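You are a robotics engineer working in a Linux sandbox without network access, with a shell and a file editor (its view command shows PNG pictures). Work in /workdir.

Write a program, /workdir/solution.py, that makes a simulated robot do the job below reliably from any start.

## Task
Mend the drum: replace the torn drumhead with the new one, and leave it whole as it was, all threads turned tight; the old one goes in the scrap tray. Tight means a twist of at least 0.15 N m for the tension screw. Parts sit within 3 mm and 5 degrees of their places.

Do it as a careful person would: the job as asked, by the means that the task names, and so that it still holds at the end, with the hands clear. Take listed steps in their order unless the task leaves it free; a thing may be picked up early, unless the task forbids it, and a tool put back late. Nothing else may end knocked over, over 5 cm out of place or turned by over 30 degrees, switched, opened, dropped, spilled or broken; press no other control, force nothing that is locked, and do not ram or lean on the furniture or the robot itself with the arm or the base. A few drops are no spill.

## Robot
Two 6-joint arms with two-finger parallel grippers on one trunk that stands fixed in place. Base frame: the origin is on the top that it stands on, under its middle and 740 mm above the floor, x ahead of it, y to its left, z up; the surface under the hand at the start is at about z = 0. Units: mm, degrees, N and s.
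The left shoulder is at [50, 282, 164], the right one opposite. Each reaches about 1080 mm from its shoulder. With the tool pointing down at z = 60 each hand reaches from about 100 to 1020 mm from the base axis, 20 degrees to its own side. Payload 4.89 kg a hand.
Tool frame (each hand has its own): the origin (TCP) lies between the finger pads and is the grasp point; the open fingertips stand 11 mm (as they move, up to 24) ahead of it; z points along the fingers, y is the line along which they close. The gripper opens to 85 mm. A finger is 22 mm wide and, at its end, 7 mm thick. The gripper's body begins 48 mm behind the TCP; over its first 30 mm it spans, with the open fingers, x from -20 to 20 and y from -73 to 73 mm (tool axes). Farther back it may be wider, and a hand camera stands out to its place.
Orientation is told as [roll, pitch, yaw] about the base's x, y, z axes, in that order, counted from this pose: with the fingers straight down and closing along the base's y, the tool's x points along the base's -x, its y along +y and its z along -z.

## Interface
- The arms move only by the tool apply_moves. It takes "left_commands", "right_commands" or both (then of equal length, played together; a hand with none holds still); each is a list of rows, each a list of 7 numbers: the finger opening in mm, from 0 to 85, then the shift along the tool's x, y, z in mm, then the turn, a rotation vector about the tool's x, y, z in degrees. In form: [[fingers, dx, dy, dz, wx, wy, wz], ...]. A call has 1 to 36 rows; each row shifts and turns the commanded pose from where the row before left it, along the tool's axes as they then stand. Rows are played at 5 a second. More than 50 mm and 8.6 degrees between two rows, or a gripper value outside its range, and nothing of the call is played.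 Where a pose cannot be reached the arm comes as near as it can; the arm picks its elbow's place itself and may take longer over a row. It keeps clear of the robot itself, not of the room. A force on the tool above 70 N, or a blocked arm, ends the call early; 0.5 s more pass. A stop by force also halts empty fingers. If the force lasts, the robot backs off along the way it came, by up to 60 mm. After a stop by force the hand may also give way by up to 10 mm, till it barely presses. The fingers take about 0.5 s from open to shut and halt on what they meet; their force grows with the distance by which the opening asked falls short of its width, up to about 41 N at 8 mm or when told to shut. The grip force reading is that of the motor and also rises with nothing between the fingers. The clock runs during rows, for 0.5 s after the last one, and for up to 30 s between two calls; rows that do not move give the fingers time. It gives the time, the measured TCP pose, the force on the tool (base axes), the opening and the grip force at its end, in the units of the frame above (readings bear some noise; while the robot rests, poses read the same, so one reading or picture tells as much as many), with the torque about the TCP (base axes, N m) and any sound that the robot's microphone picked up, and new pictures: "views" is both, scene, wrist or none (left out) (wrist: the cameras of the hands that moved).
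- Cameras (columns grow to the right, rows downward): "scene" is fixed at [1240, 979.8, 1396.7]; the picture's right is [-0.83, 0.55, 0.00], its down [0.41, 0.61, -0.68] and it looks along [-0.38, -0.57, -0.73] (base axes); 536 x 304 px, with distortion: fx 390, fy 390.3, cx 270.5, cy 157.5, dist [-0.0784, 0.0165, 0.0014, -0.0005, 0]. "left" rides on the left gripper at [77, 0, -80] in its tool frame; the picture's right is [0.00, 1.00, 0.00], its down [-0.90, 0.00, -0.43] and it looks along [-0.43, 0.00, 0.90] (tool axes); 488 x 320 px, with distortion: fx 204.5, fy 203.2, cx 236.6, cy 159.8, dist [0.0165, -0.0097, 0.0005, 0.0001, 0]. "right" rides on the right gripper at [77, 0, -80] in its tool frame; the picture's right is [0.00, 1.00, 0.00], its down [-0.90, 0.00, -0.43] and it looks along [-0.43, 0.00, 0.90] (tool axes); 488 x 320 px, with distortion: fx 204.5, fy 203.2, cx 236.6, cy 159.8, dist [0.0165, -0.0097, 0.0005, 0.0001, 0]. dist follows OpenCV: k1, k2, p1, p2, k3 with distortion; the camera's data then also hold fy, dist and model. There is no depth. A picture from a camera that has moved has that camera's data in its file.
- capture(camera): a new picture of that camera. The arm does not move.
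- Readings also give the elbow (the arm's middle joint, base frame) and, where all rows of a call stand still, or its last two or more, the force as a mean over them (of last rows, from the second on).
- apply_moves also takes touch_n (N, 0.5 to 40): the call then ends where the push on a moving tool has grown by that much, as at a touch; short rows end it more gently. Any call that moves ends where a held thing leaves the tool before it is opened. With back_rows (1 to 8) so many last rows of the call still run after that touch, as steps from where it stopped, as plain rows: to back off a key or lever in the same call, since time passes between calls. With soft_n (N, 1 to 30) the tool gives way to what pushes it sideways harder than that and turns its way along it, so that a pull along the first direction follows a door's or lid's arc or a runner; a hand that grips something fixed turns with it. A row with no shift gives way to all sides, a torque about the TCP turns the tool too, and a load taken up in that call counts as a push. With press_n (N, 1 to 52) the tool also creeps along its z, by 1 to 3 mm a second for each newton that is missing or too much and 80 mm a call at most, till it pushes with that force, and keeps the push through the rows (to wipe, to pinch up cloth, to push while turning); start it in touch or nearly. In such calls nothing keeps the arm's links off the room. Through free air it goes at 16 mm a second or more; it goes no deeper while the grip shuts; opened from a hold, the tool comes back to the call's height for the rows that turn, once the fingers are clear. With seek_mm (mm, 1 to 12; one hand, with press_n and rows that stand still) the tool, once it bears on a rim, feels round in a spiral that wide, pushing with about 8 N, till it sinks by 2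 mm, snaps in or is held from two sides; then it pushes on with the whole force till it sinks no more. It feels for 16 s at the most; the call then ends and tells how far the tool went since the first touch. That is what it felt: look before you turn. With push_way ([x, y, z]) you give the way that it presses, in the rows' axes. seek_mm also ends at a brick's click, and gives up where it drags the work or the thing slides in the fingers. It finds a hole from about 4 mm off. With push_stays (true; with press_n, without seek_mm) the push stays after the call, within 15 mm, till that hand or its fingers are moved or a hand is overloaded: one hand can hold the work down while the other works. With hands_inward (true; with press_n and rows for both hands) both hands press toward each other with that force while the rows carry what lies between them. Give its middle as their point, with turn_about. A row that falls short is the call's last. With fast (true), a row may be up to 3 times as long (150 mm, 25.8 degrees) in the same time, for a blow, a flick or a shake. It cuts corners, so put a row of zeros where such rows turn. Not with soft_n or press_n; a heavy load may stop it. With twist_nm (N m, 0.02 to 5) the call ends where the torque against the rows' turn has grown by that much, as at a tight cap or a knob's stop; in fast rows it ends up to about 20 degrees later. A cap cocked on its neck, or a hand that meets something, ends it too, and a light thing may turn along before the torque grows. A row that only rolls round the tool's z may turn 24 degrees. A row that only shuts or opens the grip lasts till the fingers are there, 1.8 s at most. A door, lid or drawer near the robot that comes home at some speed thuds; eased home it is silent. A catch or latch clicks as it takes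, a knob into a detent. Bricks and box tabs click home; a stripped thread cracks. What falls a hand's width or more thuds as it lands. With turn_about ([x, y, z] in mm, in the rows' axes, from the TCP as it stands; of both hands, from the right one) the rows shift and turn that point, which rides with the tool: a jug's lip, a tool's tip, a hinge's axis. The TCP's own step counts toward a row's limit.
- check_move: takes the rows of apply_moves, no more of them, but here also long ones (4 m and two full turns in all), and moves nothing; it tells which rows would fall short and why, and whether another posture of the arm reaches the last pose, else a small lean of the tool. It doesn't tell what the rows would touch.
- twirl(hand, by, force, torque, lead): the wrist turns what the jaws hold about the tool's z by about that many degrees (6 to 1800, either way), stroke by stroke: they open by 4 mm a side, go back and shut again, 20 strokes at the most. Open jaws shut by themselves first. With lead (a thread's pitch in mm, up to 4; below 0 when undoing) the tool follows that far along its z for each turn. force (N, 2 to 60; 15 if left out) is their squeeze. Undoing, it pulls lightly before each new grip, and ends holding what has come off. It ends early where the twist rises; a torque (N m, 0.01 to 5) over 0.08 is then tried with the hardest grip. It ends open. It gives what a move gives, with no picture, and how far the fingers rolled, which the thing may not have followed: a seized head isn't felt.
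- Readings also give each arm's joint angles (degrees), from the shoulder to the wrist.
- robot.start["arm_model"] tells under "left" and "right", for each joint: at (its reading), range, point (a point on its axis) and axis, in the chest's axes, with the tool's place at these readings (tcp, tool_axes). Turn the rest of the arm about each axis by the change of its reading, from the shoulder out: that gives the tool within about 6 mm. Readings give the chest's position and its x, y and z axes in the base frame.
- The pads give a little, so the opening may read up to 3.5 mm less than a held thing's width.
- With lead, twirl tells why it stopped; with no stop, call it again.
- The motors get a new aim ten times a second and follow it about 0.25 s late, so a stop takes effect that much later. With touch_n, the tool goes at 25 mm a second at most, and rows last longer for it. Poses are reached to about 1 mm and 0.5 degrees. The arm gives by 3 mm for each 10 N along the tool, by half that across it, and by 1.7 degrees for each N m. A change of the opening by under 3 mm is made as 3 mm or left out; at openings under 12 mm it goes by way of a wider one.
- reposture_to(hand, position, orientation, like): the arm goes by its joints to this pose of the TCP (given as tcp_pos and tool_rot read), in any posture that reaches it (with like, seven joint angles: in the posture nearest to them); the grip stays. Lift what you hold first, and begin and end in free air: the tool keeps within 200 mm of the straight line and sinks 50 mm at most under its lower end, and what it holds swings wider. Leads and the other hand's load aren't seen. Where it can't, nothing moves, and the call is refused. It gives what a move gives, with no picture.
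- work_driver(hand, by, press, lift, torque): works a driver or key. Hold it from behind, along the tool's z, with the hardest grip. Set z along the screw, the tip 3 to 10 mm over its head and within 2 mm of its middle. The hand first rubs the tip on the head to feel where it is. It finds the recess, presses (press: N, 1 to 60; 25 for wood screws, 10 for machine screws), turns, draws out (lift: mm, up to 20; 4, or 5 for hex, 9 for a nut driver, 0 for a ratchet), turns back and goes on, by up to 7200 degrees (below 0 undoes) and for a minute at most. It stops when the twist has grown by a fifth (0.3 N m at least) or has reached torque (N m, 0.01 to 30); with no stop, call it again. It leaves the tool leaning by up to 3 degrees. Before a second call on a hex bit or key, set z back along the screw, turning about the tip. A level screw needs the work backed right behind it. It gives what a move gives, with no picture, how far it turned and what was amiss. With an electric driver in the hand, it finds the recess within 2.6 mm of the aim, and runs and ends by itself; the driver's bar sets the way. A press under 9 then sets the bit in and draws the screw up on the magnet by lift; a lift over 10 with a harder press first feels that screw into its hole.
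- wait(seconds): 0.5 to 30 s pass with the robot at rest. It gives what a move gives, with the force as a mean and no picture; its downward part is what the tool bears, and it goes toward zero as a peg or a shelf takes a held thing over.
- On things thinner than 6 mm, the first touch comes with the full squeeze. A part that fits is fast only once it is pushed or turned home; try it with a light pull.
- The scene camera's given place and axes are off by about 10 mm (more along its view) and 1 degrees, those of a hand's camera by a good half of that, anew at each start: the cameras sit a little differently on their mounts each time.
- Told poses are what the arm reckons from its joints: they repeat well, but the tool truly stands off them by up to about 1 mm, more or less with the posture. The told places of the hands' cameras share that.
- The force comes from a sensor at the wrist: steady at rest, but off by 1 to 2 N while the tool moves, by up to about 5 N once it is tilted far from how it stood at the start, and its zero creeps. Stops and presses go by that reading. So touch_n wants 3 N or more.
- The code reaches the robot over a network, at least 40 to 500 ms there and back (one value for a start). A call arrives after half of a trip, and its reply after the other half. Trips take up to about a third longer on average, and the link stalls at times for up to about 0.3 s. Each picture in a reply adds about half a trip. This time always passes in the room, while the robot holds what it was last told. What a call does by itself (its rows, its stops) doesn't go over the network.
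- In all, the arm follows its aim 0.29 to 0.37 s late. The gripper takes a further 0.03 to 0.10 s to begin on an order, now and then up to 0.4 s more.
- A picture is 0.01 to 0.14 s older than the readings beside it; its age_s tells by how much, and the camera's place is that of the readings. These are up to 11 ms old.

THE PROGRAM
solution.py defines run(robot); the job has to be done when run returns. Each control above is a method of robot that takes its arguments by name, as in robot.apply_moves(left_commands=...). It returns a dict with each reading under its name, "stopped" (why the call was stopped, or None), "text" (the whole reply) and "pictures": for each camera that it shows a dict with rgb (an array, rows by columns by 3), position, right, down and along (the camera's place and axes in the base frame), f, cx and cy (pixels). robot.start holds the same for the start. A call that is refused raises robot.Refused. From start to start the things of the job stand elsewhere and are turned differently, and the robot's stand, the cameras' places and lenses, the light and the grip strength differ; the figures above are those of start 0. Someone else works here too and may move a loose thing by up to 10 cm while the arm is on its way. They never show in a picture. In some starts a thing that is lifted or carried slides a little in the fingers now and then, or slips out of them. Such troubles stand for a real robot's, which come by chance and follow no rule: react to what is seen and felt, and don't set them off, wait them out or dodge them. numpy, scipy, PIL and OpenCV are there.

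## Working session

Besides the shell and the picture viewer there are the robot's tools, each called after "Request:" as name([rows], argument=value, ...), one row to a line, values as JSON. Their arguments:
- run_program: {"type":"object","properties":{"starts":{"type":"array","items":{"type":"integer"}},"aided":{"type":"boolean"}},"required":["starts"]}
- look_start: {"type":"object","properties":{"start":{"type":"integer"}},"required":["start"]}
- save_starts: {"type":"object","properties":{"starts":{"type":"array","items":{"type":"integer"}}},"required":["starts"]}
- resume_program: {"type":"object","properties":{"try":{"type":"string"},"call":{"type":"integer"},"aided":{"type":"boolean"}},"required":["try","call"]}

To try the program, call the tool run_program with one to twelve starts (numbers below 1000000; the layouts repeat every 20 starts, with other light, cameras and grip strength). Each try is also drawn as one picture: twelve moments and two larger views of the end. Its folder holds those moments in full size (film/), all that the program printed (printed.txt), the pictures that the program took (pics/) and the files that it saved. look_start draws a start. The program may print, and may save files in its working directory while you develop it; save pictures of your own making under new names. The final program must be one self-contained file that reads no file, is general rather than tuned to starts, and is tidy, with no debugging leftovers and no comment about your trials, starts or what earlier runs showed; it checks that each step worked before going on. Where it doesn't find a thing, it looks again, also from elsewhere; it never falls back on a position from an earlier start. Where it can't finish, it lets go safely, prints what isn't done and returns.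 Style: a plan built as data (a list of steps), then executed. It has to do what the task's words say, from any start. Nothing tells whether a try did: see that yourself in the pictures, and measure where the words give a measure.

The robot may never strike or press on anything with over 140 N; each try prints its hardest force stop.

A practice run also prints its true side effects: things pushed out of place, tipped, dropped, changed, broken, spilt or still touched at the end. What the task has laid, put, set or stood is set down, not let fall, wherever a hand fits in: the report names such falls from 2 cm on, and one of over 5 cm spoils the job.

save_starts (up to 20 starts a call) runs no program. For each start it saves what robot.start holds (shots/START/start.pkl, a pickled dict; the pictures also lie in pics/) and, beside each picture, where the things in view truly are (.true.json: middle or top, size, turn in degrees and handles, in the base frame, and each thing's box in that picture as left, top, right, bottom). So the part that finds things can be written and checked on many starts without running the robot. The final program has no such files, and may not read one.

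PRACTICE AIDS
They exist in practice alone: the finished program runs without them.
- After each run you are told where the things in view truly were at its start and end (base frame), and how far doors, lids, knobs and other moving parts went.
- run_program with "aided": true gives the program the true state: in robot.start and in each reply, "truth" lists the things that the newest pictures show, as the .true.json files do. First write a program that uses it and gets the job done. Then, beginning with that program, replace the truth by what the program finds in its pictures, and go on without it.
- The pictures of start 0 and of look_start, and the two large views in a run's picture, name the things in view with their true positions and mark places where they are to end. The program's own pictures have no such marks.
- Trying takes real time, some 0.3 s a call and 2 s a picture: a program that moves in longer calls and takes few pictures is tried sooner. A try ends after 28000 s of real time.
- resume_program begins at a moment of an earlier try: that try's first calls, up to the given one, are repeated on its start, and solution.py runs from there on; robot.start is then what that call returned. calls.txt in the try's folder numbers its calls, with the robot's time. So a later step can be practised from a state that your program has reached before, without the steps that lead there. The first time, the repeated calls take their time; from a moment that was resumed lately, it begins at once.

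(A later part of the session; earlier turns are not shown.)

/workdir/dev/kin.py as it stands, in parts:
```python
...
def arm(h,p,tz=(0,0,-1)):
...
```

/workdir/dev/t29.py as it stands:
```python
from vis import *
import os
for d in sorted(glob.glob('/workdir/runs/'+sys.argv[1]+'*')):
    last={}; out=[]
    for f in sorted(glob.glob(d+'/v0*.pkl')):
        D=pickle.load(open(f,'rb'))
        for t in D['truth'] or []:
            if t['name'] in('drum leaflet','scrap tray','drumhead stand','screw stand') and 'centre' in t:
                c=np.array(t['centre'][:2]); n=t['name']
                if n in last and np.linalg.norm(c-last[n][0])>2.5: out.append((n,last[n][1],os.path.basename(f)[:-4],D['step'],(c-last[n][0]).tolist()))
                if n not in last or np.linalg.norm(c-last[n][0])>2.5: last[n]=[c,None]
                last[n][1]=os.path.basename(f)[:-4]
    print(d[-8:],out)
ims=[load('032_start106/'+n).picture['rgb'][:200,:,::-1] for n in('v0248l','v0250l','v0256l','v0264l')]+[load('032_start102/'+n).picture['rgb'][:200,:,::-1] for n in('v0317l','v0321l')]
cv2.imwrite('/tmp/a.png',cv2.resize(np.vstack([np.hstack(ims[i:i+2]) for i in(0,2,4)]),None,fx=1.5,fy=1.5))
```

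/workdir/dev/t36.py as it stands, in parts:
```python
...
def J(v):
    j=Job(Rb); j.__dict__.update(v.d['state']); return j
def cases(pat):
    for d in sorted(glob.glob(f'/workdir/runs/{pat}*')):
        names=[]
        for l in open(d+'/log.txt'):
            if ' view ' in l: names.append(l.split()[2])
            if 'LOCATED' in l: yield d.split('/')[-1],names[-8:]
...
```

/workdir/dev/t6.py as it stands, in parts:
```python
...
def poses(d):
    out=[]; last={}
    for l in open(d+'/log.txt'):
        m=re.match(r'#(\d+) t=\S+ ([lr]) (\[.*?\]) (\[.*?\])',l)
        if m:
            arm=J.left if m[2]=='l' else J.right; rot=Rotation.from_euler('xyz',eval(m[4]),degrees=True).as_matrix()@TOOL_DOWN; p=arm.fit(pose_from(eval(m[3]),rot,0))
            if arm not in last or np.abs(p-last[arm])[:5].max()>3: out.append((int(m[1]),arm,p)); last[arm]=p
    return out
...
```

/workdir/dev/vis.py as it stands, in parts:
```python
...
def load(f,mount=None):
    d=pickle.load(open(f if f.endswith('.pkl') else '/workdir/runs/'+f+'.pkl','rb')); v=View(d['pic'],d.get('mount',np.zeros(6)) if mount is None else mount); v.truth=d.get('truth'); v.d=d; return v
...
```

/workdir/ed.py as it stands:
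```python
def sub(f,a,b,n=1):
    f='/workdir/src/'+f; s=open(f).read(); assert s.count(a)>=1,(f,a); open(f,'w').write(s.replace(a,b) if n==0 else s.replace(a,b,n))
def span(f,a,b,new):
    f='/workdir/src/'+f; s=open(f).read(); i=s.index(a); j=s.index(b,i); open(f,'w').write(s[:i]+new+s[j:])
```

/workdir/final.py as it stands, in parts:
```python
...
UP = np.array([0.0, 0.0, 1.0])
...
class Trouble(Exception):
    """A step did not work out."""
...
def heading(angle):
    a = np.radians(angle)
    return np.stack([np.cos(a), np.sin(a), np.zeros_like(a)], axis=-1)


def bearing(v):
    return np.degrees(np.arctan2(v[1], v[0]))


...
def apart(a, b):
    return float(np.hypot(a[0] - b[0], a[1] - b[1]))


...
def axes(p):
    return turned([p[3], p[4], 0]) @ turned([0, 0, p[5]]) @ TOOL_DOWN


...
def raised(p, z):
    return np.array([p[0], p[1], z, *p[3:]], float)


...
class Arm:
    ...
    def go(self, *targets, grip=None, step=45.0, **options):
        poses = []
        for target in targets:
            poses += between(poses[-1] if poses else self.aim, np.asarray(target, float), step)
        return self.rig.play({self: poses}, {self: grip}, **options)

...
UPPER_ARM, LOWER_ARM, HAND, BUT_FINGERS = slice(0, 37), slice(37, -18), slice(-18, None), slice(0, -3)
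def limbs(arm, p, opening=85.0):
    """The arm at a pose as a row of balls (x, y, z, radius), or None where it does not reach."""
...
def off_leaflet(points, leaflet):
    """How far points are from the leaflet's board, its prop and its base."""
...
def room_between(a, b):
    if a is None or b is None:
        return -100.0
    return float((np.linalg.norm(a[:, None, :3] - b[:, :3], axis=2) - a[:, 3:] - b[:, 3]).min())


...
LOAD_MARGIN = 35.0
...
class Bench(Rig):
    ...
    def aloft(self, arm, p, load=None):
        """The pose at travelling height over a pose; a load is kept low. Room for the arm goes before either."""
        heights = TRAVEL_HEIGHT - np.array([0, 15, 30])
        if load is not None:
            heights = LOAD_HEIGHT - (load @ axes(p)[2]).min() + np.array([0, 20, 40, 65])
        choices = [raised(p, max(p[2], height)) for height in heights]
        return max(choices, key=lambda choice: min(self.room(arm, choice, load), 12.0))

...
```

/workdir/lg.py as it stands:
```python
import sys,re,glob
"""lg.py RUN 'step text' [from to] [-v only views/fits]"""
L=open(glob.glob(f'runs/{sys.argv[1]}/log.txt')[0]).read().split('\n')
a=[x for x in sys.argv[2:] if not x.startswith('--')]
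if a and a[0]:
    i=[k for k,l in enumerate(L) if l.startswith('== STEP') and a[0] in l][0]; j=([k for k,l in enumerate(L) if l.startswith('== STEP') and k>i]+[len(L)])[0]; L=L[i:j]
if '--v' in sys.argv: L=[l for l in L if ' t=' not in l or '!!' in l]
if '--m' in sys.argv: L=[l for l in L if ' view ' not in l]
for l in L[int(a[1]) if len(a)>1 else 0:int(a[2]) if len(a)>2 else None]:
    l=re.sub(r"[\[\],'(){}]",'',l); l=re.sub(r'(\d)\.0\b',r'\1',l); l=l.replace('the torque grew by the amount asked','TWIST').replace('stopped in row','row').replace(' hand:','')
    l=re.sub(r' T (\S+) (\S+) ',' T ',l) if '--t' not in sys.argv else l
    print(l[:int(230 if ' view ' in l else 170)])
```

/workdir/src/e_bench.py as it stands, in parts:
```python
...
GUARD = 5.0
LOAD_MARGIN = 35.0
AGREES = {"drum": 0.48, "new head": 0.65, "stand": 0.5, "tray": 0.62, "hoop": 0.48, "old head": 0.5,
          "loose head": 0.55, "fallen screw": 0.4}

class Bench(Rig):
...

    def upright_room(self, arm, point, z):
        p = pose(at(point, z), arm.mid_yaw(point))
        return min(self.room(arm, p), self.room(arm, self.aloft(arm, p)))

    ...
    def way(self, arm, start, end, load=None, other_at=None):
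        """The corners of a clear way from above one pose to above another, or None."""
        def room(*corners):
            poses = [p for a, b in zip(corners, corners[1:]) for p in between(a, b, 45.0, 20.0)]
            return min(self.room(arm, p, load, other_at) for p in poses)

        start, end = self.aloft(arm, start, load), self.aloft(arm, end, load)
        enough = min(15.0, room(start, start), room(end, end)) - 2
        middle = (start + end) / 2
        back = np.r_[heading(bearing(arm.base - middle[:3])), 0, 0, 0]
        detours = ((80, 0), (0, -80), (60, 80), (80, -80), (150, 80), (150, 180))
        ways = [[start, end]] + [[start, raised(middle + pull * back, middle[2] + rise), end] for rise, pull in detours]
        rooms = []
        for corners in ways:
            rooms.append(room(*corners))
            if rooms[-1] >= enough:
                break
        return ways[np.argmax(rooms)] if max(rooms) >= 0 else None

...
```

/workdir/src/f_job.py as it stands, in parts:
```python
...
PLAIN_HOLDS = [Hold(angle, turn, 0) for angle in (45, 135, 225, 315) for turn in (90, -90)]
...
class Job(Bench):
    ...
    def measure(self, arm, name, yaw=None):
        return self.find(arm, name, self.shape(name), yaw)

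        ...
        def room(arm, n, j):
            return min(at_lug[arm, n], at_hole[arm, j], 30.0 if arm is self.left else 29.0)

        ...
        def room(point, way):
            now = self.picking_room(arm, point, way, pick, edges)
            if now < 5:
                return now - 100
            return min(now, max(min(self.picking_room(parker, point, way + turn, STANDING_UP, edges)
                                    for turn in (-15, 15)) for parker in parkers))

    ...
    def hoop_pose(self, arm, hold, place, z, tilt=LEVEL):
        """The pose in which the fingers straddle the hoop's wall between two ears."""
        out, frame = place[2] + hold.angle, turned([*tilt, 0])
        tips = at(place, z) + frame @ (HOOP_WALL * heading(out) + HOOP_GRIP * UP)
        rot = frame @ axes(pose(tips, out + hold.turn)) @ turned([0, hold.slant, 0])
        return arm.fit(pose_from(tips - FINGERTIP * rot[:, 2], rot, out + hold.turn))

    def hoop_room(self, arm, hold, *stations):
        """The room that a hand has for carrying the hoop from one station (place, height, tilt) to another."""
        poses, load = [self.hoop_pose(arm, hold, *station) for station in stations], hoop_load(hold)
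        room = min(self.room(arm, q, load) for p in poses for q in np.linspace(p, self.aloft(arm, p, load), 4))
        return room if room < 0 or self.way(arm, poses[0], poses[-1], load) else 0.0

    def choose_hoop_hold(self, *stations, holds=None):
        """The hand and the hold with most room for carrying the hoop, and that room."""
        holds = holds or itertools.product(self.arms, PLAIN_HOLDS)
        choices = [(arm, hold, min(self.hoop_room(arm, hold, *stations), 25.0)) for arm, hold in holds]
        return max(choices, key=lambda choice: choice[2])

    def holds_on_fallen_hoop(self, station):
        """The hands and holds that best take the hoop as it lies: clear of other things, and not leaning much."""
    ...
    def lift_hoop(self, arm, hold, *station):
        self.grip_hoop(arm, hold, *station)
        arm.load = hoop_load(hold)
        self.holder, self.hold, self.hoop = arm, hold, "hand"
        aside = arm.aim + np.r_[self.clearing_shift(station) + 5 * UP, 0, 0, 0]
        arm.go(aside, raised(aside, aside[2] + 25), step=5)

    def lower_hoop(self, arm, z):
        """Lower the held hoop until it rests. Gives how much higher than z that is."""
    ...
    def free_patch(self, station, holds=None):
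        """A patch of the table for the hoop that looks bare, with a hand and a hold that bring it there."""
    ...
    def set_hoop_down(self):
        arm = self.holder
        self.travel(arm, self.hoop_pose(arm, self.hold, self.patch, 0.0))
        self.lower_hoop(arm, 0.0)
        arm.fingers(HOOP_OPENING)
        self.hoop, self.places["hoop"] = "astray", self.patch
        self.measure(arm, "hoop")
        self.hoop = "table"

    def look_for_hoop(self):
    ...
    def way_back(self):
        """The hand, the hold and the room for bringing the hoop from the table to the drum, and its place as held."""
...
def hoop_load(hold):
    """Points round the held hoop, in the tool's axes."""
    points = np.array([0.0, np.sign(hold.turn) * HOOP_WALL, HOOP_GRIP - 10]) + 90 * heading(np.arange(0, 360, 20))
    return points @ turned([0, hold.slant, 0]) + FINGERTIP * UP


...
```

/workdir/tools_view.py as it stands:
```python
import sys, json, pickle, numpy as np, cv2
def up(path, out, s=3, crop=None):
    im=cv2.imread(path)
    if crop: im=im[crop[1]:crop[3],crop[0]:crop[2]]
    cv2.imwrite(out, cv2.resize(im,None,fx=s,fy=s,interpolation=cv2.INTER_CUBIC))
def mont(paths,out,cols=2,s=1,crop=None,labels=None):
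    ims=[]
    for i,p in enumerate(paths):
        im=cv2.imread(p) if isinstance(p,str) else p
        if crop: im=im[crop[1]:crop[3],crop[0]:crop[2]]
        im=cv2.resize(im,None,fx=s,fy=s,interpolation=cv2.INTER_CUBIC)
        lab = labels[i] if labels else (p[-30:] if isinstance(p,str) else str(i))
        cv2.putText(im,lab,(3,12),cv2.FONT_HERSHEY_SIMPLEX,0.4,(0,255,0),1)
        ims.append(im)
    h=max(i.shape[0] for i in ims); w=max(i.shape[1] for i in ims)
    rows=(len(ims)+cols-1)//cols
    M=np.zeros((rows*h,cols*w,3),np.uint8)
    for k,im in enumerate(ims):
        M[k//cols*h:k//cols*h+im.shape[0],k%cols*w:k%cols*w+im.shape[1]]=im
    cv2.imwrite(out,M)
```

Request:
run_program(starts=[121,135,138,128], aided=true)

```text
start 121: the program ran to its end; ended at 1272 s after 480 calls; force stops 0; side effects: none; picture: runs/035_start121/film.png
truly, at the start (base frame, mm): small drum middle [614.0, -225.0, 50.0], turned 99.0 degrees; new drumhead middle [410.0, -320.0, 40.0], turned 90.0 degrees; drum hoop middle [614.0, -225.0, 102.0], turned 99.0 degrees; tension screw middle [537.0, -168.0, 94.0], turned 99.0 degrees; tension screw middle [558.0, -302.0, 94.0], turned 99.0 degrees; tension screw middle [692.0, -281.0, 94.0], turned 99.0 degrees; tension screw middle [671.0, -147.0, 94.0], turned 99.0 degrees; torn drumhead middle [614.0, -225.0, 92.0], turned 99.0 degrees; scrap tray top [464.0, 273.0, 5.0], turned 107.0 degrees; screw stand middle [548.0, 63.0, 23.0], turned 112.0 degrees; drumhead stand middle [410.0, -320.0, 24.0], turned 90.0 degrees; scrap tray middle [464.0, 273.0, 14.0], turned 107.0 degrees; drum leaflet middle [201.0, -77.0, 133.0], turned 91.0 degrees
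truly, at the end (base frame, mm): small drum middle [560.0, -132.0, 50.0], turned 101.0 degrees; new drumhead middle [410.0, -320.0, 40.0], turned 90.0 degrees; drum hoop middle [229.0, 254.0, 10.0], turned 55.0 degrees; tension screw middle [525.0, 53.0, 41.0], turned -10.0 degrees; tension screw middle [614.0, 90.0, 41.0], turned -4.0 degrees; tension screw middle [481.0, 35.0, 41.0], turned -10.0 degrees; tension screw middle [569.0, 71.0, 41.0], turned -21.0 degrees; torn drumhead middle [561.0, -131.0, 92.0], turned 103.0 degrees; scrap tray top [464.0, 273.0, 5.0], turned 107.0 degrees; scrap tray middle [464.0, 273.0, 14.0], turned 107.0 degrees; drum leaflet middle [201.0, -77.0, 133.0], turned 91.0 degrees; drumhead stand middle [410.0, -320.0, 24.0], turned 90.0 degrees; screw stand middle [547.0, 62.0, 23.0], turned 113.0 degrees
The drum is mended.
time 1271.4 calls 480 cpu 214

start 135: the program ran to its end; ended at 731 s after 307 calls; force stops 0; side effects: none; picture: runs/035_start135/film.png
truly, at the start (base frame, mm): small drum middle [498.0, -110.0, 50.0], turned 81.0 degrees; new drumhead middle [442.0, -311.0, 40.0], turned 92.0 degrees; drum hoop middle [498.0, -110.0, 102.0], turned 81.0 degrees; tension screw middle [441.0, -33.0, 94.0], turned 81.0 degrees; tension screw middle [420.0, -167.0, 94.0], turned 81.0 degrees; tension screw middle [554.0, -188.0, 94.0], turned 81.0 degrees; tension screw middle [575.0, -53.0, 94.0], turned 81.0 degrees; torn drumhead middle [498.0, -110.0, 92.0], turned 81.0 degrees; scrap tray top [457.0, 295.0, 5.0], turned 84.0 degrees; drumhead stand middle [442.0, -311.0, 24.0], turned 92.0 degrees; screw stand middle [518.0, 62.0, 23.0], turned 90.0 degrees; scrap tray middle [457.0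, 295.0, 14.0], turned 84.0 degrees; drum leaflet middle [200.0, -75.0, 133.0], turned 90.0 degrees
truly, at the end (base frame, mm): small drum middle [500.0, -110.0, 50.0], turned 80.0 degrees; new drumhead middle [442.0, -311.0, 40.0], turned 92.0 degrees; drum hoop middle [360.0, 138.0, 26.0], turned 5.0 degrees; tension screw middle [543.0, 61.0, 41.0], turned -122.0 degrees; tension screw middle [495.0, 62.0, 41.0], turned -106.0 degrees; tension screw middle [591.0, 61.0, 41.0], turned -49.0 degrees; tension screw middle [447.0, 62.0, 41.0], turned -56.0 degrees; torn drumhead middle [500.0, -110.0, 92.0], turned 80.0 degrees; scrap tray top [457.0, 295.0, 5.0], turned 84.0 degrees; drum leaflet middle [183.0, -77.0, 133.0], turned 95.0 degrees; screw stand middle [519.0, 61.0, 23.0], turned 90.0 degrees; scrap tray middle [457.0, 295.0, 14.0], turned 84.0 degrees; drumhead stand middle [442.0, -311.0, 24.0], turned 92.0 degrees
recover 0: no hand has room at the fallen hoop
recover 0: no hand has room at the fallen hoop
Not done: recover 0; drop 1; recover 1; drop 2; recover 2; drop 3; recover 3; drop 4; recover 4
time 731.1 calls 307 cpu 84

start 138: the program ran to its end; ended at 1222 s after 505 calls; force stops 0; side effects: none; picture: runs/035_start138/film.png
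truly, at the start (base frame, mm): small drum middle [619.0, -222.0, 50.0], turned 114.0 degrees; new drumhead middle [407.0, -337.0, 40.0], turned 88.0 degrees; drum hoop middle [619.0, -222.0, 102.0], turned 114.0 degrees; tension screw middle [529.0, -187.0, 94.0], turned 114.0 degrees; tension screw middle [584.0, -312.0, 94.0], turned 114.0 degrees; tension screw middle [708.0, -257.0, 94.0], turned 114.0 degrees; tension screw middle [654.0, -133.0, 94.0], turned 114.0 degrees; torn drumhead middle [619.0, -222.0, 92.0], turned 114.0 degrees; scrap tray top [474.0, 257.0, 5.0], turned 89.0 degrees; drumhead stand middle [407.0, -337.0, 24.0], turned 88.0 degrees; screw stand middle [513.0, 57.0, 23.0], turned 109.0 degrees; scrap tray middle [474.0, 257.0, 14.0], turned 89.0 degrees; drum leaflet middle [197.0, -43.0, 133.0], turned 89.0 degrees
truly, at the end (base frame, mm): small drum middle [550.0, -103.0, 50.0], turned 115.0 degrees; new drumhead middle [407.0, -337.0, 40.0], turned 88.0 degrees; drum hoop middle [244.0, 314.0, 10.0], turned 113.0 degrees; tension screw middle [445.0, 43.0, 41.0], turned 3.0 degrees; tension screw middle [583.0, 83.0, 41.0], turned 4.0 degrees; tension screw middle [491.0, 56.0, 41.0], turned -3.0 degrees; tension screw middle [537.0, 69.0, 41.0], turned -24.0 degrees; torn drumhead middle [552.0, -103.0, 92.0], turned 115.0 degrees; scrap tray top [471.0, 274.0, 5.0], turned 91.0 degrees; scrap tray middle [471.0, 274.0, 14.0], turned 91.0 degrees; drum leaflet middle [197.0, -43.0, 133.0], turned 89.0 degrees; drumhead stand middle [407.0, -337.0, 24.0], turned 88.0 degrees; screw stand middle [514.0, 63.0, 23.0], turned 106.0 degrees
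The drum is mended.
time 1222.4 calls 505 cpu 172

start 128: the program ran to its end; ended at 822 s after 330 calls; force stops 0; side effects: none; picture: runs/035_start128/film.png
truly, at the start (base frame, mm): small drum middle [585.0, -147.0, 50.0], turned 133.0 degrees; new drumhead middle [409.0, -390.0, 40.0], turned 88.0 degrees; drum hoop middle [585.0, -147.0, 102.0], turned 133.0 degrees; tension screw middle [489.0, -144.0, 94.0], turned 133.0 degrees; tension screw middle [581.0, -243.0, 94.0], turned 133.0 degrees; tension screw middle [681.0, -151.0, 94.0], turned 133.0 degrees; tension screw middle [588.0, -51.0, 94.0], turned 133.0 degrees; torn drumhead middle [585.0, -147.0, 92.0], turned 133.0 degrees; scrap tray top [457.0, 214.0, 5.0], turned 107.0 degrees; drumhead stand middle [409.0, -390.0, 24.0], turned 88.0 degrees; scrap tray middle [457.0, 214.0, 14.0], turned 107.0 degrees; screw stand middle [560.0, 13.0, 23.0], turned 91.0 degrees; drum leaflet middle [205.0, -152.0, 133.0], turned 90.0 degrees
truly, at the end (base frame, mm): small drum middle [582.0, -146.0, 50.0], turned 133.0 degrees; new drumhead middle [409.0, -390.0, 40.0], turned 88.0 degrees; drum hoop middle [176.0, 165.0, 10.0], turned 103.0 degrees; tension screw middle [526.0, 14.0, 42.0], turned 21.0 degrees; tension screw middle [624.0, 16.0, 41.0], turned -44.0 degrees; tension screw middle [480.0, 13.0, 41.0], turned -7.0 degrees; tension screw middle [576.0, 15.0, 41.0], turned -14.0 degrees; torn drumhead middle [583.0, -146.0, 92.0], turned 133.0 degrees; scrap tray top [457.0, 214.0, 5.0], turned 107.0 degrees; scrap tray middle [457.0, 214.0, 14.0], turned 107.0 degrees; drum leaflet middle [205.0, -152.0, 133.0], turned 90.0 degrees; screw stand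 middle [552.0, 14.0, 23.0], turned 91.0 degrees; drumhead stand middle [409.0, -390.0, 24.0], turned 88.0 degrees
drop 1: the hoop is not between the fingers
drop 1: the left arm has no clear way
Not done: drop 1; recover 1; drop 2; recover 2; drop 3; recover 3; drop 4; recover 4
time 821.4 calls 330 cpu 61
```

```bash
cd /workdir; for s in 121 135 138 128; do echo == $s; grep -E '^!!|LOCATED|HOLD|STEP (drop|recover)' runs/035_start$s/log.txt | cut -c1-190; done
```

```text
== 121
   HOLD left (45, -90, 0) pose [640.8, -115.8, 127.5, 0.0, -0.0, -79.4] patch [230.0, 255.0, -79.5] aside [0.0, 0.0, 0.0]
== STEP drop 0 call 248 
   HOLD left (315, -90, 0) pose [297.8, 209.1, 35.5, 0.0, -0.0, -125.1] patch [230.7, 256.2, 9.9] aside [0.0, 0.0, 0.0]
!! dropped out 121 [482.5, -39.2, 179.0]
== STEP recover 0 call 262 
   LOCATED hoop  [533.3, -51.4, 69.4] yaw -23 tilt [-45.8, -14.7] 48 TRUE [([534.0, -51.0, 70.0], 21.0, 49)]
   HOLD left (45, 90, -45) pose [610.3, -20.1, 89.5, -3.8, 1.7, 110.5] patch [230.0, 255.0, -23.3] aside [-5.1, 14.5, 0.0]
== STEP drop 1 call 293 
   HOLD left (45, -90, 0) pose [271.1, 174.2, 35.5, 0.0, -0.0, -153.4] patch [234.4, 247.5, -108.4] aside [0.0, 0.0, 0.0]
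!! dropped out 91 [498.0, -67.8, 170.2]
== STEP recover 1 call 307 
   LOCATED hoop  [545.2, -109.0, 102.3] yaw -37 tilt [-14.9, -8.7] 17 TRUE [([546.0, -109.0, 104.0], 97.0, 18)]
   HOLD left (45, 90, -22) pose [623.3, -99.1, 136.2, 7.0, -5.5, 99.0] patch [230.0, 255.0, -37.2] aside [-10.4, 14.5, 0.0]
== STEP drop 2 call 338 
   HOLD left (45, 90, 0) pose [313.8, 266.3, 35.5, 0.0, -0.0, 99.2] patch [232.9, 253.2, -35.8] aside [0.0, 0.0, 0.0]
!! dropped back 127 [478.7, -36.5, 154.2]
== STEP recover 2 call 351 
   LOCATED hoop  [438.8, -3.5, 55.1] yaw -45 tilt [-19.6, -16.4] 26 TRUE [([439.0, -3.0, 56.0], 87.0, 27)]
   HOLD left (45, -90, 0) pose [510.6, 9.1, 100.2, -19.6, -16.4, -89.7] patch [230.0, 255.0, -89.7] aside [-7.3, 7.8, 0.0]
== STEP drop 3 call 385 
   HOLD left (315, -90, 0) pose [290.5, 198.6, 35.5, 0.0, -0.0, -134.5] patch [232.0, 256.1, 0.5] aside [0.0, 0.0, 0.0]
!! dropped back 120 [482.7, -40.3, 178.9]
== STEP recover 3 call 399 
   LOCATED hoop  [441.4, 4.2, 14.1] yaw -21 tilt [1.4, -2.7] 3 TRUE [([441.0, 4.0, 13.0], 24.0, 2)]
   HOLD left (155, 90, 0) pose [383.3, 62.6, 37.8, 1.4, -2.7, -136.0] patch [230.0, 255.0, 69.0] aside [-7.6, 8.7, 0.0]
== STEP drop 4 call 431 
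   HOLD left (315, -90, 0) pose [264.3, 179.4, 35.5, 0.0, -0.0, -156.5] patch [231.6, 254.6, -21.5] aside [0.0, 0.0, 0.0]
!! dropped out 40 [535.0, -101.4, 152.7]
== STEP recover 4 call 447 
   LOCATED hoop  [560.5, -131.5, 100.2] yaw -34 tilt [0.3, -0.1] 0 TRUE [([562.0, -132.0, 102.0], 101.0, 0)]
   HOLD left (45, -90, 0) pose [641.0, -116.2, 125.3, 0.3, -0.1, -79.2] patch [230.0, 255.0, -79.2] aside [0.0, 0.0, 0.0]
== 135
   HOLD left (315, -90, 0) pose [580.2, -125.9, 127.5, 0.0, -0.0, -100.6] patch [215.0, 255.0, -8.9] aside [0.0, 0.0, 0.0]
== STEP drop 0 call 254 
   HOLD left (225, -90, 0) pose [264.7, 188.5, 35.5, 0.0, -0.0, -143.4] patch [215.8, 254.3, 81.6] aside [0.0, 0.0, 0.0]
!! dropped back 293 [324.2, 124.1, 243.0]
== STEP recover 0 call 269 
   LOCATED hoop  [360.1, 137.1, 28.0] yaw -40 tilt [9.5, -2.5] 10 TRUE [([360.0, 138.0, 26.0], 5.0, 10)]
!! TROUBLE Trouble('no hand has room at the fallen hoop')
   LOCATED hoop  [360.0, 137.0, 28.0] yaw -40 tilt [9.5, -2.3] 10 TRUE [([360.0, 138.0, 26.0], 5.0, 10)]
!! TROUBLE Trouble('no hand has room at the fallen hoop')
== 138
   HOLD left (315, -90, 0) pose [583.6, -175.5, 127.5, 0.0, -0.0, -154.9] patch [245.0, 315.0, -19.8] aside [0.0, 0.0, 0.0]
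== STEP drop 0 call 259 
   HOLD left (315, -90, 0) pose [279.5, 241.1, 35.5, 0.0, -0.0, -154.6] patch [244.3, 315.2, -19.6] aside [0.0, 0.0, 0.0]
!! dropped back 74 [506.1, -42.3, 160.9]
== STEP recover 0 call 273 
   LOCATED hoop  [445.8, 25.8, 14.6] yaw -17 tilt [0.2, -1.4] 1 TRUE [([446.0, 25.0, 13.0], 118.0, 2)]
   HOLD left (225, 90, 0) pose [372.8, -12.8, 37.7, 0.2, -1.4, -62.0] patch [245.0, 315.0, 73.0] aside [-17.2, 21.2, 0.0]
== STEP drop 1 call 307 
   HOLD left (315, -90, 0) pose [282.7, 242.0, 35.5, 0.0, -0.0, -151.9] patch [244.1, 314.3, -16.9] aside [0.0, 0.0, 0.0]
!! dropped out 38 [525.7, -74.1, 154.8]
== STEP recover 1 call 321 
   LOCATED hoop  [549.6, -103.5, 100.9] yaw -18 tilt [-0.3, -0.3] 0 TRUE [([549.0, -104.0, 102.0], -153.0, 0)]
   HOLD left (315, -90, 0) pose [586.3, -176.6, 126.5, -0.3, -0.3, -153.3] patch [245.0, 315.0, -18.3] aside [0.0, 0.0, 0.0]
== STEP drop 2 call 356 
   HOLD left (315, -90, 0) pose [279.6, 241.1, 35.5, 0.0, -0.0, -153.7] patch [243.2, 314.6, -18.7] aside [0.0, 0.0, 0.0]
!! dropped back 148 [462.9, 16.6, 183.7]
== STEP recover 2 call 369 
   LOCATED hoop  [486.6, 57.8, 14.6] yaw -26 tilt [1.1, -2.4] 3 TRUE [([487.0, 58.0, 13.0], -161.0, 2)]
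   HOLD left (155, 90, -22) pose [440.5, 126.4, 37.4, -12.8, 14.7, -140.8] patch [245.0, 315.0, -160.7] aside [-7.2, 18.1, 0.0]
== STEP drop 3 call 403 
   HOLD left (45, 90, 0) pose [319.0, 278.5, 35.5, 0.0, -0.0, 64.6] patch [244.9, 313.7, -70.4] aside [0.0, 0.0, 0.0]
!! dropped out 145 [460.4, 9.8, 156.0]
== STEP recover 3 call 417 
   LOCATED hoop  [488.4, -22.0, 100.4] yaw -28 tilt [-9.1, -5.9] 11 TRUE [([488.0, -22.0, 101.0], 107.0, 11)]
   HOLD left (315, 90, 0) pose [509.3, -95.2, 139.8, -9.1, -5.9, 17.1] patch [245.0, 315.0, -27.9] aside [0.0, 0.0, 0.0]
== STEP drop 4 call 453 
   HOLD left (315, 90, 0) pose [268.4, 236.5, 35.5, 0.0, -0.0, 16.1] patch [245.7, 315.3, -28.9] aside [0.0, 0.0, 0.0]
!! dropped out 74 [505.1, -43.4, 161.1]
== STEP recover 4 call 470 
   LOCATED hoop  [517.8, -41.7, 76.5] yaw -21 tilt [-45.5, -25.6] 52 TRUE [([516.0, -41.0, 73.0], 111.0, 53)]
   HOLD left (315, -90, 0) pose [525.9, -71.9, 156.3, -45.5, -25.6, -156.1] patch [245.0, 315.0, -21.1] aside [-7.1, 14.5, 0.0]
== 128
   HOLD left (225, 90, 0) pose [520.4, -201.9, 127.5, 0.0, -0.0, -47.8] patch [215.0, 195.0, -3.1] aside [0.0, 0.0, 0.0]
== STEP drop 0 call 251 
   HOLD left (225, 90, 0) pose [153.3, 139.9, 35.5, 0.0, -0.0, -48.4] patch [214.6, 194.4, -3.4] aside [0.0, 0.0, 0.0]
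!! dropped back 116 [505.3, -57.8, 178.9]
== STEP recover 0 call 266 
   LOCATED hoop  [478.4, -15.5, 46.7] yaw 15 tilt [10.2, -18.8] 21 TRUE [([478.0, -17.0, 48.0], 148.0, 22)]
   HOLD left (45, -90, 0) pose [506.9, 49.1, 95.4, 10.2, -18.8, -29.8] patch [215.0, 195.0, -29.8] aside [-19.3, 25.8, 0.0]
== STEP drop 1 call 299 
   HOLD left (45, 90, 0) pose [294.5, 213.0, 35.5, 0.0, -0.0, 102.3] patch [214.4, 195.5, -32.7] aside [0.0, 0.0, 0.0]
!! TROUBLE Trouble('the hoop is not between the fingers')
   HOLD left (45, 90, 0) pose [255.6, 182.1, 35.5, 0.0, -0.0, 102.4] patch [175.5, 164.6, -32.6] aside [0.0, 0.0, 0.0]
!! TROUBLE Trouble('the left arm has no clear way')
```

View /workdir/runs/035_start135/film.png

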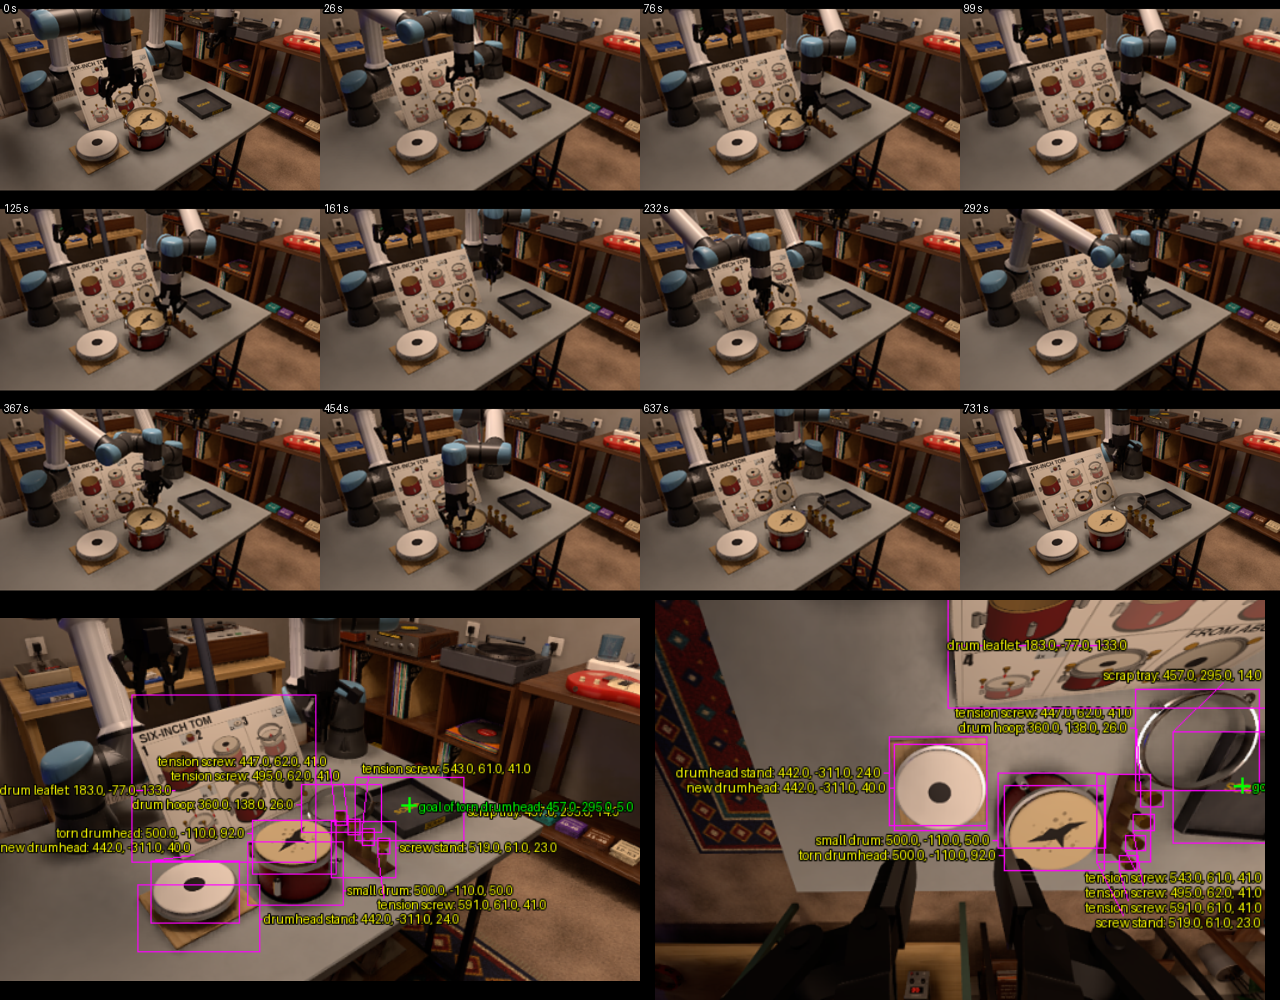

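```bash
cd /workdir; python lg.py 035_start135 'drop 0' --m | head -40; python lg.py 035_start128 'drop 1' | cut -c1-200; cd dev; python t29.py 035_start135 | tail
```

```text
== STEP drop 0 call 254 
#255 t=610 l 473.1 -130.3 269.6 0 0 -144 F -1.5 0.6 0.2 T -0.01 o 24.8 0 
   fit 150 0.69 1 500.4 -110.6 34.6 was 499.6 -110.9 34.4
#257 t=614.7 l 195.4 241 230.8 0.2 -0.1 -144 F -1.5 0.9 0.2 T -0.01 o 24.8 0.1 
   fit 150 0.61 1 215.8 254.3 81.6 was 215.9 254.6 81.5
   HOLD left 225 -90 0 pose 264.7 188.5 35.5 0 -0 -143.4 patch 215.8 254.3 81.6 aside 0 0 0
#259 t=616.5 l 264.6 188.5 230.4 -0.5 -0.2 -143.5 F -1.4 0.7 0.4 T -0.02 o 24.8 0.1 
#260 t=625 l 265.4 188.3 60.1 0.3 0 -143.5 F -0.8 0.3 0.4 T 0 o 24.8 0 touch_n: 5
#261 t=625.9 l 264 188.2 60.1 -0.1 -0.1 -143.4 F -0.6 0 0.9 T -0.01 o 24.8 0 
#262 t=626.9 l 265.2 189 60.2 -0.2 -0.1 -143.5 F -0.6 0.2 0.3 T -0.01 o 24.8 0.1 
#263 t=628.7 l 265.1 189.1 35.6 -0.2 -0.1 -143.5 F -1.6 0.8 0.2 T 0 o 24.8 0 touch_n: 5
#264 t=630.2 l 265.1 189.1 35.6 -0.2 -0.1 -143.5 F -1.16 0.76 0.35 T -0.04 o 4.8 34.6 
#265 t=632.2 l 265.2 188.6 65.3 0.1 -0.1 -143.5 F -0.9 0 -2 T -0.02 o 4.8 34.8 
#266 t=633.7 l 264.7 188.3 164 0.1 -0.1 -143.4 F -0.9 1.1 -2.4 T -0.03 o 4.8 34.5 
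#267 t=636.2 l 377 -24.3 238.5 -0.3 -0.1 -178.3 F -0.8 -0.2 -0.1 T -0.02 o 14 0.1 
!! dropped back 293 324.2 124.1 243
#268 t=637.2 l 377 -24.1 238.5 -0.1 0 -178.3 F -1.13 0.09 0.1 T -0.03 o 14 0.1 
#269 t=638.2 r 339.7 -286.6 401.3 0 0.2 -0.2 F -0.53 -0.19 -0.14 T -0.03 o 38.4 0 
== STEP drop 1 call 299 
#300 t=739 l 589.1 -179.3 269.6 0.1 0.2 -74.7 F 0.5 0.1 0.1 T -0.01 o 24.8 0 
#301 view v0301l drum 582 -146 50 133 0 new 409 -390 40 88 0 hoop 214 196 10 103 0 crew 526 14 42 21 1 crew 624 16 41 -44 2 crew 480 13 41 -7 2 crew 576 15 41 -14 2 tor 583 -146 92 133 0 tand 552 14 2
   fit 150 0.62 1 581.4 -146.5 -2.4 was 580.9 -146 -2.4
#302 t=743.3 l 221.3 169.8 229 0 -0.1 -74.7 F -0.7 -0.7 0.2 T -0.02 o 24.8 0 
#303 view v0303l drum 582 -146 50 133 0 new 409 -390 40 88 0 hoop 214 196 10 103 0 crew 526 14 42 21 1 crew 624 16 41 -44 2 crew 480 13 41 -7 2 crew 576 15 41 -14 2 tor 583 -146 92 133 0 tray 457 214 
   fit 150 0.74 1 214.4 195.5 -32.7 was 214.8 195.3 -32.6
   HOLD left 45 90 0 pose 294.5 213 35.5 0 -0 102.3 patch 214.4 195.5 -32.7 aside 0 0 0
#304 t=749.4 l 295.3 212.9 229.7 0.1 0.3 102.4 F -0.8 0 -0.4 T -0.01 o 24.8 0 
#305 t=757 l 294.3 213.3 61 0.1 0.3 102.4 F 0.1 0 0.1 T -0.02 o 24.8 0 touch_n: 5
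#306 t=758.8 l 294.2 213.2 36.3 0.1 0.3 102.4 F 0 0 -0.2 T -0.02 o 24.8 0.1 touch_n: 5
#307 t=759.9 l 294.1 213.2 35.4 -0.3 -0.1 102.3 F -0.4 0.1 -0.6 T -0.01 o 24.8 0 
#308 t=761.3 l 294.1 213.2 35.4 -0.3 0 102.3 F -0.3 0.16 -0.46 T -0.01 o 0 36.7 
!! TROUBLE Troublethe hoop is not between the fingers
#309 t=762.7 l 294.1 213.2 35.4 -0.3 0 102.3 F -0.31 0.16 -0.49 T -0.01 o 14 0.1 
#310 t=765.4 l 294.5 211.8 200.6 -0.2 -0.3 102.3 F 0 0.3 -0.2 T -0.02 o 14 0 
#311 t=766.4 r 339.3 -288.2 399.6 -0.1 -0.2 0 F 0.07 1.17 -0.29 T -0.02 o 38 0 
#312 t=770 l 574.9 -115.3 267.1 0.4 -0.5 102.3 F -0.4 0 -0.1 T -0.03 o 14 0.1 
#313 view v0313l drum 582 -146 50 133 0 new 409 -390 40 88 0 hoop 175 165 10 103 0 crew 526 14 42 21 1 crew 624 16 41 -44 2 crew 480 13 41 -7 2 crew 576 15 41 -14 2 tor 583 -146 92 133 0 tand 552 14 2
   fit 150 0.59 1 583.1 -148.1 -3.3 was 581.4 -146.5 -2.4
#314 t=774.1 l 209.5 220.9 228.6 -0.2 0.2 102.3 F -0.1 -0.4 0.3 T -0.02 o 14 0 
#315 view v0315l drum 582 -146 50 133 0 new 409 -390 40 88 0 hoop 175 165 10 103 0 crew 526 14 42 21 1 crew 624 16 41 -44 2 crew 480 13 41 -7 2 crew 576 15 41 -14 2 tor 583 -146 92 133 0 tray 457 214 
   fit 150 0.8 1 175.1 164.7 -32.6 was 214.4 195.5 -32.7
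#316 t=776.3 l 170.2 189.6 229.9 -0.1 -0.2 102.3 F -0.2 0.4 -0.1 T -0.02 o 14 0 
#317 view v0317l drum 582 -146 50 133 0 new 409 -390 40 88 0 hoop 175 165 10 103 0 crew 526 14 42 21 1 crew 624 16 41 -44 2 crew 480 13 41 -7 2 crew 576 15 41 -14 2 tor 583 -146 92 133 0 tray 457 214 
   fit 150 0.8 1 175.5 164.6 -32.6 was 175.1 164.7 -32.6
   HOLD left 45 90 0 pose 255.6 182.1 35.5 0 -0 102.4 patch 175.5 164.6 -32.6 aside 0 0 0
#318 t=778.6 l 255.7 182.3 228.8 0.2 -0.2 102.3 F -0.9 -0.1 -0.6 T -0.01 o 24.8 0.1 
#319 t=786.2 l 256.1 181.8 60.5 0 -0.1 102.3 F -0.8 -0.1 0.9 T 0 o 24.8 0 touch_n: 5
#320 t=788 l 256 182 35.8 0 -0.1 102.3 F -0.1 -0.6 0.3 T 0 o 24.8 0 touch_n: 5
#321 t=789.4 l 255.9 182.1 35.9 0 -0.1 102.3 F -0.27 -0.04 0.58 T 0 o 4.8 43.4 
#322 t=791.5 l 256 181.4 66.1 0.2 -0.1 102.3 F -1.3 -0.5 -2.1 T -0.02 o 4.8 43.4 
!! TROUBLE Troublethe left arm has no clear way
start135 [('drum leaflet', 'v0258l', 'v0271l', 'recover 0', [-17.0, -2.0])]
```

```bash
cd /workdir/dev; cat vis.py | head -40; cat > t38.py <<'EOF'
from t36 import *
v=load('035_start128/v0317l'); j=J(v); arm=j.left; P=j.places; P['hoop']=np.array([175.5,164.6,-32.6])
for a in j.arms: a.aim=a.home
print(P['leaflet'],j.way_back()[:3])
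for hold in PLAIN_HOLDS:
    p=j.hoop_pose(arm,hold,P['hoop'],0.); L=hoop_load(hold); q=j.aloft(arm,p,L); b=limbs(arm,q)
    c=np.c_[q[:3]+L@axes(q).T,np.full(len(L),LOAD_MARGIN)]
    print(hold,q.round(),round(j.room(arm,p)),round(j.room(arm,q)),round(j.room(arm,q,L)),None if b is None else (round(off_leaflet(c[:,:3],P['leaflet']).min()-15),round(room_between(c,b[UPPER_ARM]))))
EOF
python t38.py
```

```text
import pickle,time,glob,sys,re
sys.path.insert(0,'/workdir')
from tools_view import mont
exec(''.join(open(f).read() for f in sorted(glob.glob('/workdir/src/[a-z]_*.py'))))
from kin import truth
from kin2 import LY
from concurrent.futures import ProcessPoolExecutor
np.set_printoptions(precision=2,suppress=True,linewidth=170)
def load(f,mount=None):
    d=pickle.load(open(f if f.endswith('.pkl') else '/workdir/runs/'+f+'.pkl','rb')); v=View(d['pic'],d.get('mount',np.zeros(6)) if mount is None else mount); v.truth=d.get('truth'); v.d=d; return v
def tru(v,name):
    t=[t for t in v.truth if t['name']==name and 'centre' in t][0]; return np.array([*t['centre'][:2],t['yaw']],float)
TN={'drum':('small drum',45),'new head':('new drumhead',0),'stand':('screw stand',-90),'tray':('scrap tray',0)}
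def tp(s,n):
    t=truth(s%20)[TN[n][0]]; return np.array([*t['centre'][:2],t['yaw']+TN[n][1]],float)
def draw(v,shapes,s=3):
    im=cv2.resize(v.picture['rgb'][...,::-1],None,fx=s,fy=s,interpolation=cv2.INTER_CUBIC)
    for sh in shapes:
        for u,ok in zip(v.project(sh.points),v.sees(sh)):
            if ok and abs(u).max()<2000: cv2.circle(im,tuple(np.round((u+.5)*s-.5).astype(int)),1,(0,255,0),-1)
    return im
STARTS=[1,3,5,6,8,9,10,11,13,17,18,19]
class Rb: start=pickle.load(open('/workdir/shots/0/start.pkl','rb'))
[ 205.48 -150.49   -0.16] (<vis.Arm object at 0x7f43c0f692b0>, Hold(angle=225, turn=90, slant=0), np.float64(3.6643569084247893))
Hold(angle=45, turn=90, slant=0) [256. 182. 164.   0.  -0. 102.] 33 82 14 (14, 30)
Hold(angle=45, turn=-90, slant=0) [256. 182. 164.   0.  -0. -78.] 80 95 14 (14, 30)
Hold(angle=135, turn=90, slant=0) [ 158.  245.  164.    0.   -0. -168.] -100 119 10 (10, 14)
Hold(angle=135, turn=-90, slant=0) [158. 245. 164.   0.  -0.  12.] -100 119 10 (10, 14)
Hold(angle=225, turn=90, slant=0) [ 95. 147. 164.   0.  -0. -78.] 53 60 14 (14, 93)
Hold(angle=225, turn=-90, slant=0) [ 95. 147. 164.   0.  -0. 102.] 53 20 14 (14, 93)
Hold(angle=315, turn=90, slant=0) [193.  85. 228.   0.  -0.  12.] -20 9 2 (2, 82)
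Hold(angle=315, turn=-90, slant=0) [ 193.   85.  228.    0.   -0. -168.] -20 9 2 (2, 82)
```

```bash
cd /workdir; cat > /tmp/e.py <<'EOF'
from ed import *
span('e_bench.py','        middle = (start + end) / 2\n','        rooms = []\n','''        middle = (start + end) / 2
        back, aside = heading(bearing(arm.base - middle[:3])), heading(bearing(end - start) + 90)
        detours = [rise * UP + pull * back for rise, pull in DETOURS]
        if load is not None:
            detours = [by * aside for by in (60, -60, 130, -130)] + detours
        ways = [[start, end]] + [[start, middle + np.r_[detour, 0, 0, 0], end] for detour in detours]
''')
sub('e_bench.py','LOAD_MARGIN = 35.0\n','LOAD_MARGIN = 35.0\nDETOURS = ((80, 0), (0, -80), (60, 80), (80, -80), (150, 80), (150, 180))\n')
sub('e_bench.py','    def upright_room(','''    def drawn_clear(self, arm, p, load):
        """The pose aloft over a pose, drawn aside if the load has too little room there."""
        above = self.aloft(arm, p, load)
        if self.room(arm, above, load) > 5:
            return above
        choices = [above + np.r_[far * heading(angle), 0, 0, 0] for far in (20, 45) for angle in range(0, 360, 45)]
        return max(choices, key=lambda choice: min(self.room(arm, choice, load), 8.0))

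    def upright_room(''')
span('f_job.py','        poses, load = [self.hoop_pose(arm, hold, *station) for station in stations], hoop_load(hold)','    def choose_hoop_hold','''        poses, load = [self.hoop_pose(arm, hold, *station) for station in stations], hoop_load(hold)
        room = min(self.room(arm, q) for q in np.linspace(poses[0], self.aloft(arm, poses[0], load), 4))
        if room < 0:
            return room
        start = self.drawn_clear(arm, poses[0], load)
        passed = [start] + [q for p in poses[1:] for q in np.linspace(p, self.aloft(arm, p, load), 4)]
        room = min(room, *(self.room(arm, q, load) for q in passed))
        return room if room < 0 or len(poses) == 1 or self.way(arm, start, poses[-1], load) else 0.0

''')
sub('f_job.py','''        arm.go(aside, raised(aside, aside[2] + 25), step=5)
''','''        arm.go(aside, raised(aside, aside[2] + 25), step=5)
        arm.go(self.aloft(arm, arm.aim, arm.load), self.drawn_clear(arm, arm.aim, arm.load))
''')
sub('f_job.py','''        self.measure(arm, "hoop")
        self.patch = self.places["hoop"]
''','''        self.hoop, self.patch = "astray", self.places["hoop"]
        self.measure(arm, "hoop")
        if apart(self.places["hoop"], self.patch) > 15:
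            raise Trouble("the hoop has been moved")
        self.patch = self.places["hoop"]
''')
EOF
PYTHONPATH=. python /tmp/e.py; cd dev; cat > t38.py <<'EOF'
from t36 import *
v=load('035_start128/v0317l'); j=J(v); arm=j.left; P=j.places; P['hoop']=np.array([175.5,164.6,-32.6])
for a in j.arms: a.aim=a.home
print(P['leaflet'],j.way_back()[:3])
run,ns=[c for c in cases('035_start135')][0]
v=load(run+'/'+ns[-1]); j=J(v)
for a in j.arms: a.aim=a.home
st=(np.array([360.5,138.8,-40]),17.6,np.array([9.5,-2.5])); t0=time.time()
H=j.holds_on_fallen_hoop(st); print([(a.name,tuple(h)) for a,h in H],time.time()-t0)
import vis
j.look=lambda *a:None; vis.clutter=lambda *a:0
print(j.free_patch(st,H),time.time()-t0)
EOF
python t38.py; cat dry.py
```

```text
[ 205.48 -150.49   -0.16] (<vis.Arm object at 0x7fd370f2d2b0>, Hold(angle=225, turn=90, slant=0), np.float64(14.149619536247144))
[('left', (45, 90, 0)), ('left', (45, -90, 0)), ('left', (135, 90, 0)), ('left', (135, -90, 0)), ('left', (315, 90, 0)), ('left', (315, -90, 0)), ('right', (45, 90, 0)), ('right', (45, -90, 0)), ('right', (135, 90, 0)), ('right', (135, -90, 0))] 1.9915907382965088
(array([215., 255., -85.]), <vis.Arm object at 0x7fd370ed9d10>, Hold(angle=45, turn=-90, slant=0)) 13.319543838500977
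"""dry.py [n variants] [layouts..]: the whole plan with ideal seeing and feeling"""
import vis,sys,types,traceback
from vis import *
G=vis.__dict__
def layout(s,variant):
    rng=np.random.default_rng(1000*s+variant); P={n:tp(s,n) for n in TN}; P['leaflet']=np.array(LEAF[s],float)
    if variant:
        for n in TN: P[n]+=rng.normal(0,1.5,3)*[1,1,.3]
    if variant>1:
        for _ in range(200):
            n=rng.choice(list(TN)); q=P[n]+rng.uniform(30,100)*heading(rng.uniform(0,360))+[0,0,rng.uniform(-15,15)]
            g=gaps_on_table(q,P); g.pop(n); r={'drum':104,'new head':112,'tray':125,'stand':70}[n]
            if min(g.values())>r+8: P[n]=q; P['moved']=n; break
    return P
class FV:
    def __init__(s,arm): s.p=arm.aim[:3]+axes(arm.aim)@[77,0,-80]; s.picture={'position':s.p}; s.mount=np.zeros(6)
    def camera(s): return s.p,None
def dry(a):
    s,variant=a; P=layout(s,variant); moved=P.pop('moved',''); log=[]; worst={}
    class R: start=Rb.start; Refused=KeyError
    J=Job(R); Arm_pose=Arm.pose; Arm.pose=property(lambda s:s.aim.copy()); step=['']; stats={'n':0}
    def play(self,paths,grips=None,**o):
        n=max(map(len,paths.values())); stats['n']+=1
        for arm,g in (grips or {}).items():
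            if g is not None: arm.grip,arm.least_opening,arm.load=g,0,None
        for i in range(n):
            for arm,ps in paths.items(): arm.aim=np.array(ps[min(i,len(ps)-1)])
            if 'leaflet' in J.places and (i%3==0 or i==n-1):
                B={arm:limbs(arm,arm.aim) for arm in J.arms}
                for arm in paths:
                    r=J.room(arm,arm.aim,arm.load,J.other(arm).aim)
                    if r<worst.get(step[0],(4,))[0]: worst[step[0]]=(round(r),arm.name,np.round(arm.aim).tolist())
        return True
    Rig.play=play; Bench.view=lambda self,arm:FV(arm)
    def find(self,arm,name,shape,yaw=None):
        if name in P and name!='drum': self.places[name]=P[name].copy()
        G['search']=lambda v,sh,near,*a:(1,1,self.places[name].copy()); r=_find(self,arm,name,shape,yaw); G['search']=lambda v,sh,near,*a:(1,1,near); return r
    Bench.find=find
    def survey(self):
        self.together({arm: pose([540, -arm.side * 220, 420], 0) for arm in self.arms}); self.places.update({k:v.copy() for k,v in P.items()})
        G['search']=lambda v,sh,near,*a:(1,1,near)
        for arm in (self.right,self.left): self.tune_camera(arm,[])
    G.update(refine=lambda v,sh,p,*a,**k:(np.array(p,float),0,(0,0)),match=lambda *a:(1,1),pinpoint=lambda v,sh,n,*a:(1,at(n,0)),clutter=lambda *a:0,calibrate=lambda *a:0,screw_in_hole=lambda v,hole,*a:apart(hole,J.hole(J.hole_of[cur[0]]))<1)
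    cur=[0]
    Arm.opening=property(lambda s:24 if 'screw' in step[0] else 4.8); Job.squeeze=lambda *a:8; Job.holds_fast=lambda *a:'put in' in step[0]
    tw=itertools.count(); Arm.twist=property(lambda s:0.2*next(tw)); Job.lower_hoop=lambda self,arm,z:(arm.go(raised(arm.aim,z+35.5)),0)[1]
    def turn(self,arm,k,by,*a,**o): arm.roll(arm.aim[5]+by); self.tops[k]+=3*by/360; return False
    Job.turn=turn; Job.try_thread=lambda *a:True
    res='ok'
    for name,action,*args in PLAN:
        step[0]=name; cur[0]=args[0] if args else 0
        try: (survey if action is Job.survey else action)(J,*args)
        except Trouble as e:
            tb=traceback.extract_tb(e.__traceback__); res=f'FAIL {name}: {e} '+'>'.join(t.name for t in tb[1:])
            t=e.__traceback__
            while t.tb_next: t=t.tb_next
            loc=t.tb_frame.f_locals; res+=' '+str({k:np.round(loc[k]).tolist() for k in('start','end','point') if k in loc}); break
    Arm.pose=Arm_pose
    return f"{s}.{variant} {moved} {res} {'shift %d'%apart(J.drum_stood,J.drum_goal) if hasattr(J,'drum_goal') else ''} hoop {np.round(J.places.get('hoop',[0,0])[:2]).tolist()} {worst or ''}"
_find=Bench.find
_sd=Job.slide_drum
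def sd(self,goal):
    self.__dict__.setdefault('drum_goal',goal); _sd(self,goal)
Job.slide_drum=sd
LX={0:(200,0),1:(201,1),2:(200,0),3:(203,0),4:(198,2),5:(199,1),6:(200,-1),7:(198,-1),8:(205,0),9:(197,-1),10:(200,0),11:(199,-1),12:(197,-1),13:(200,0),14:(197,2),15:(200,0),16:(199,0),17:(207,0),18:(197,-1),19:(199,0)}
LEAF={s:(LX[s][0],LY[s],LX[s][1]) for s in range(20)}
if __name__=='__main__':
    vs=eval(sys.argv[1]); ls=list(map(int,sys.argv[2:])) or range(20)
    with ProcessPoolExecutor(2,max_tasks_per_child=None) as ex:
        for r in ex.map(dry,[(s,v) for v in vs for s in ls]): print(r,flush=True)
```

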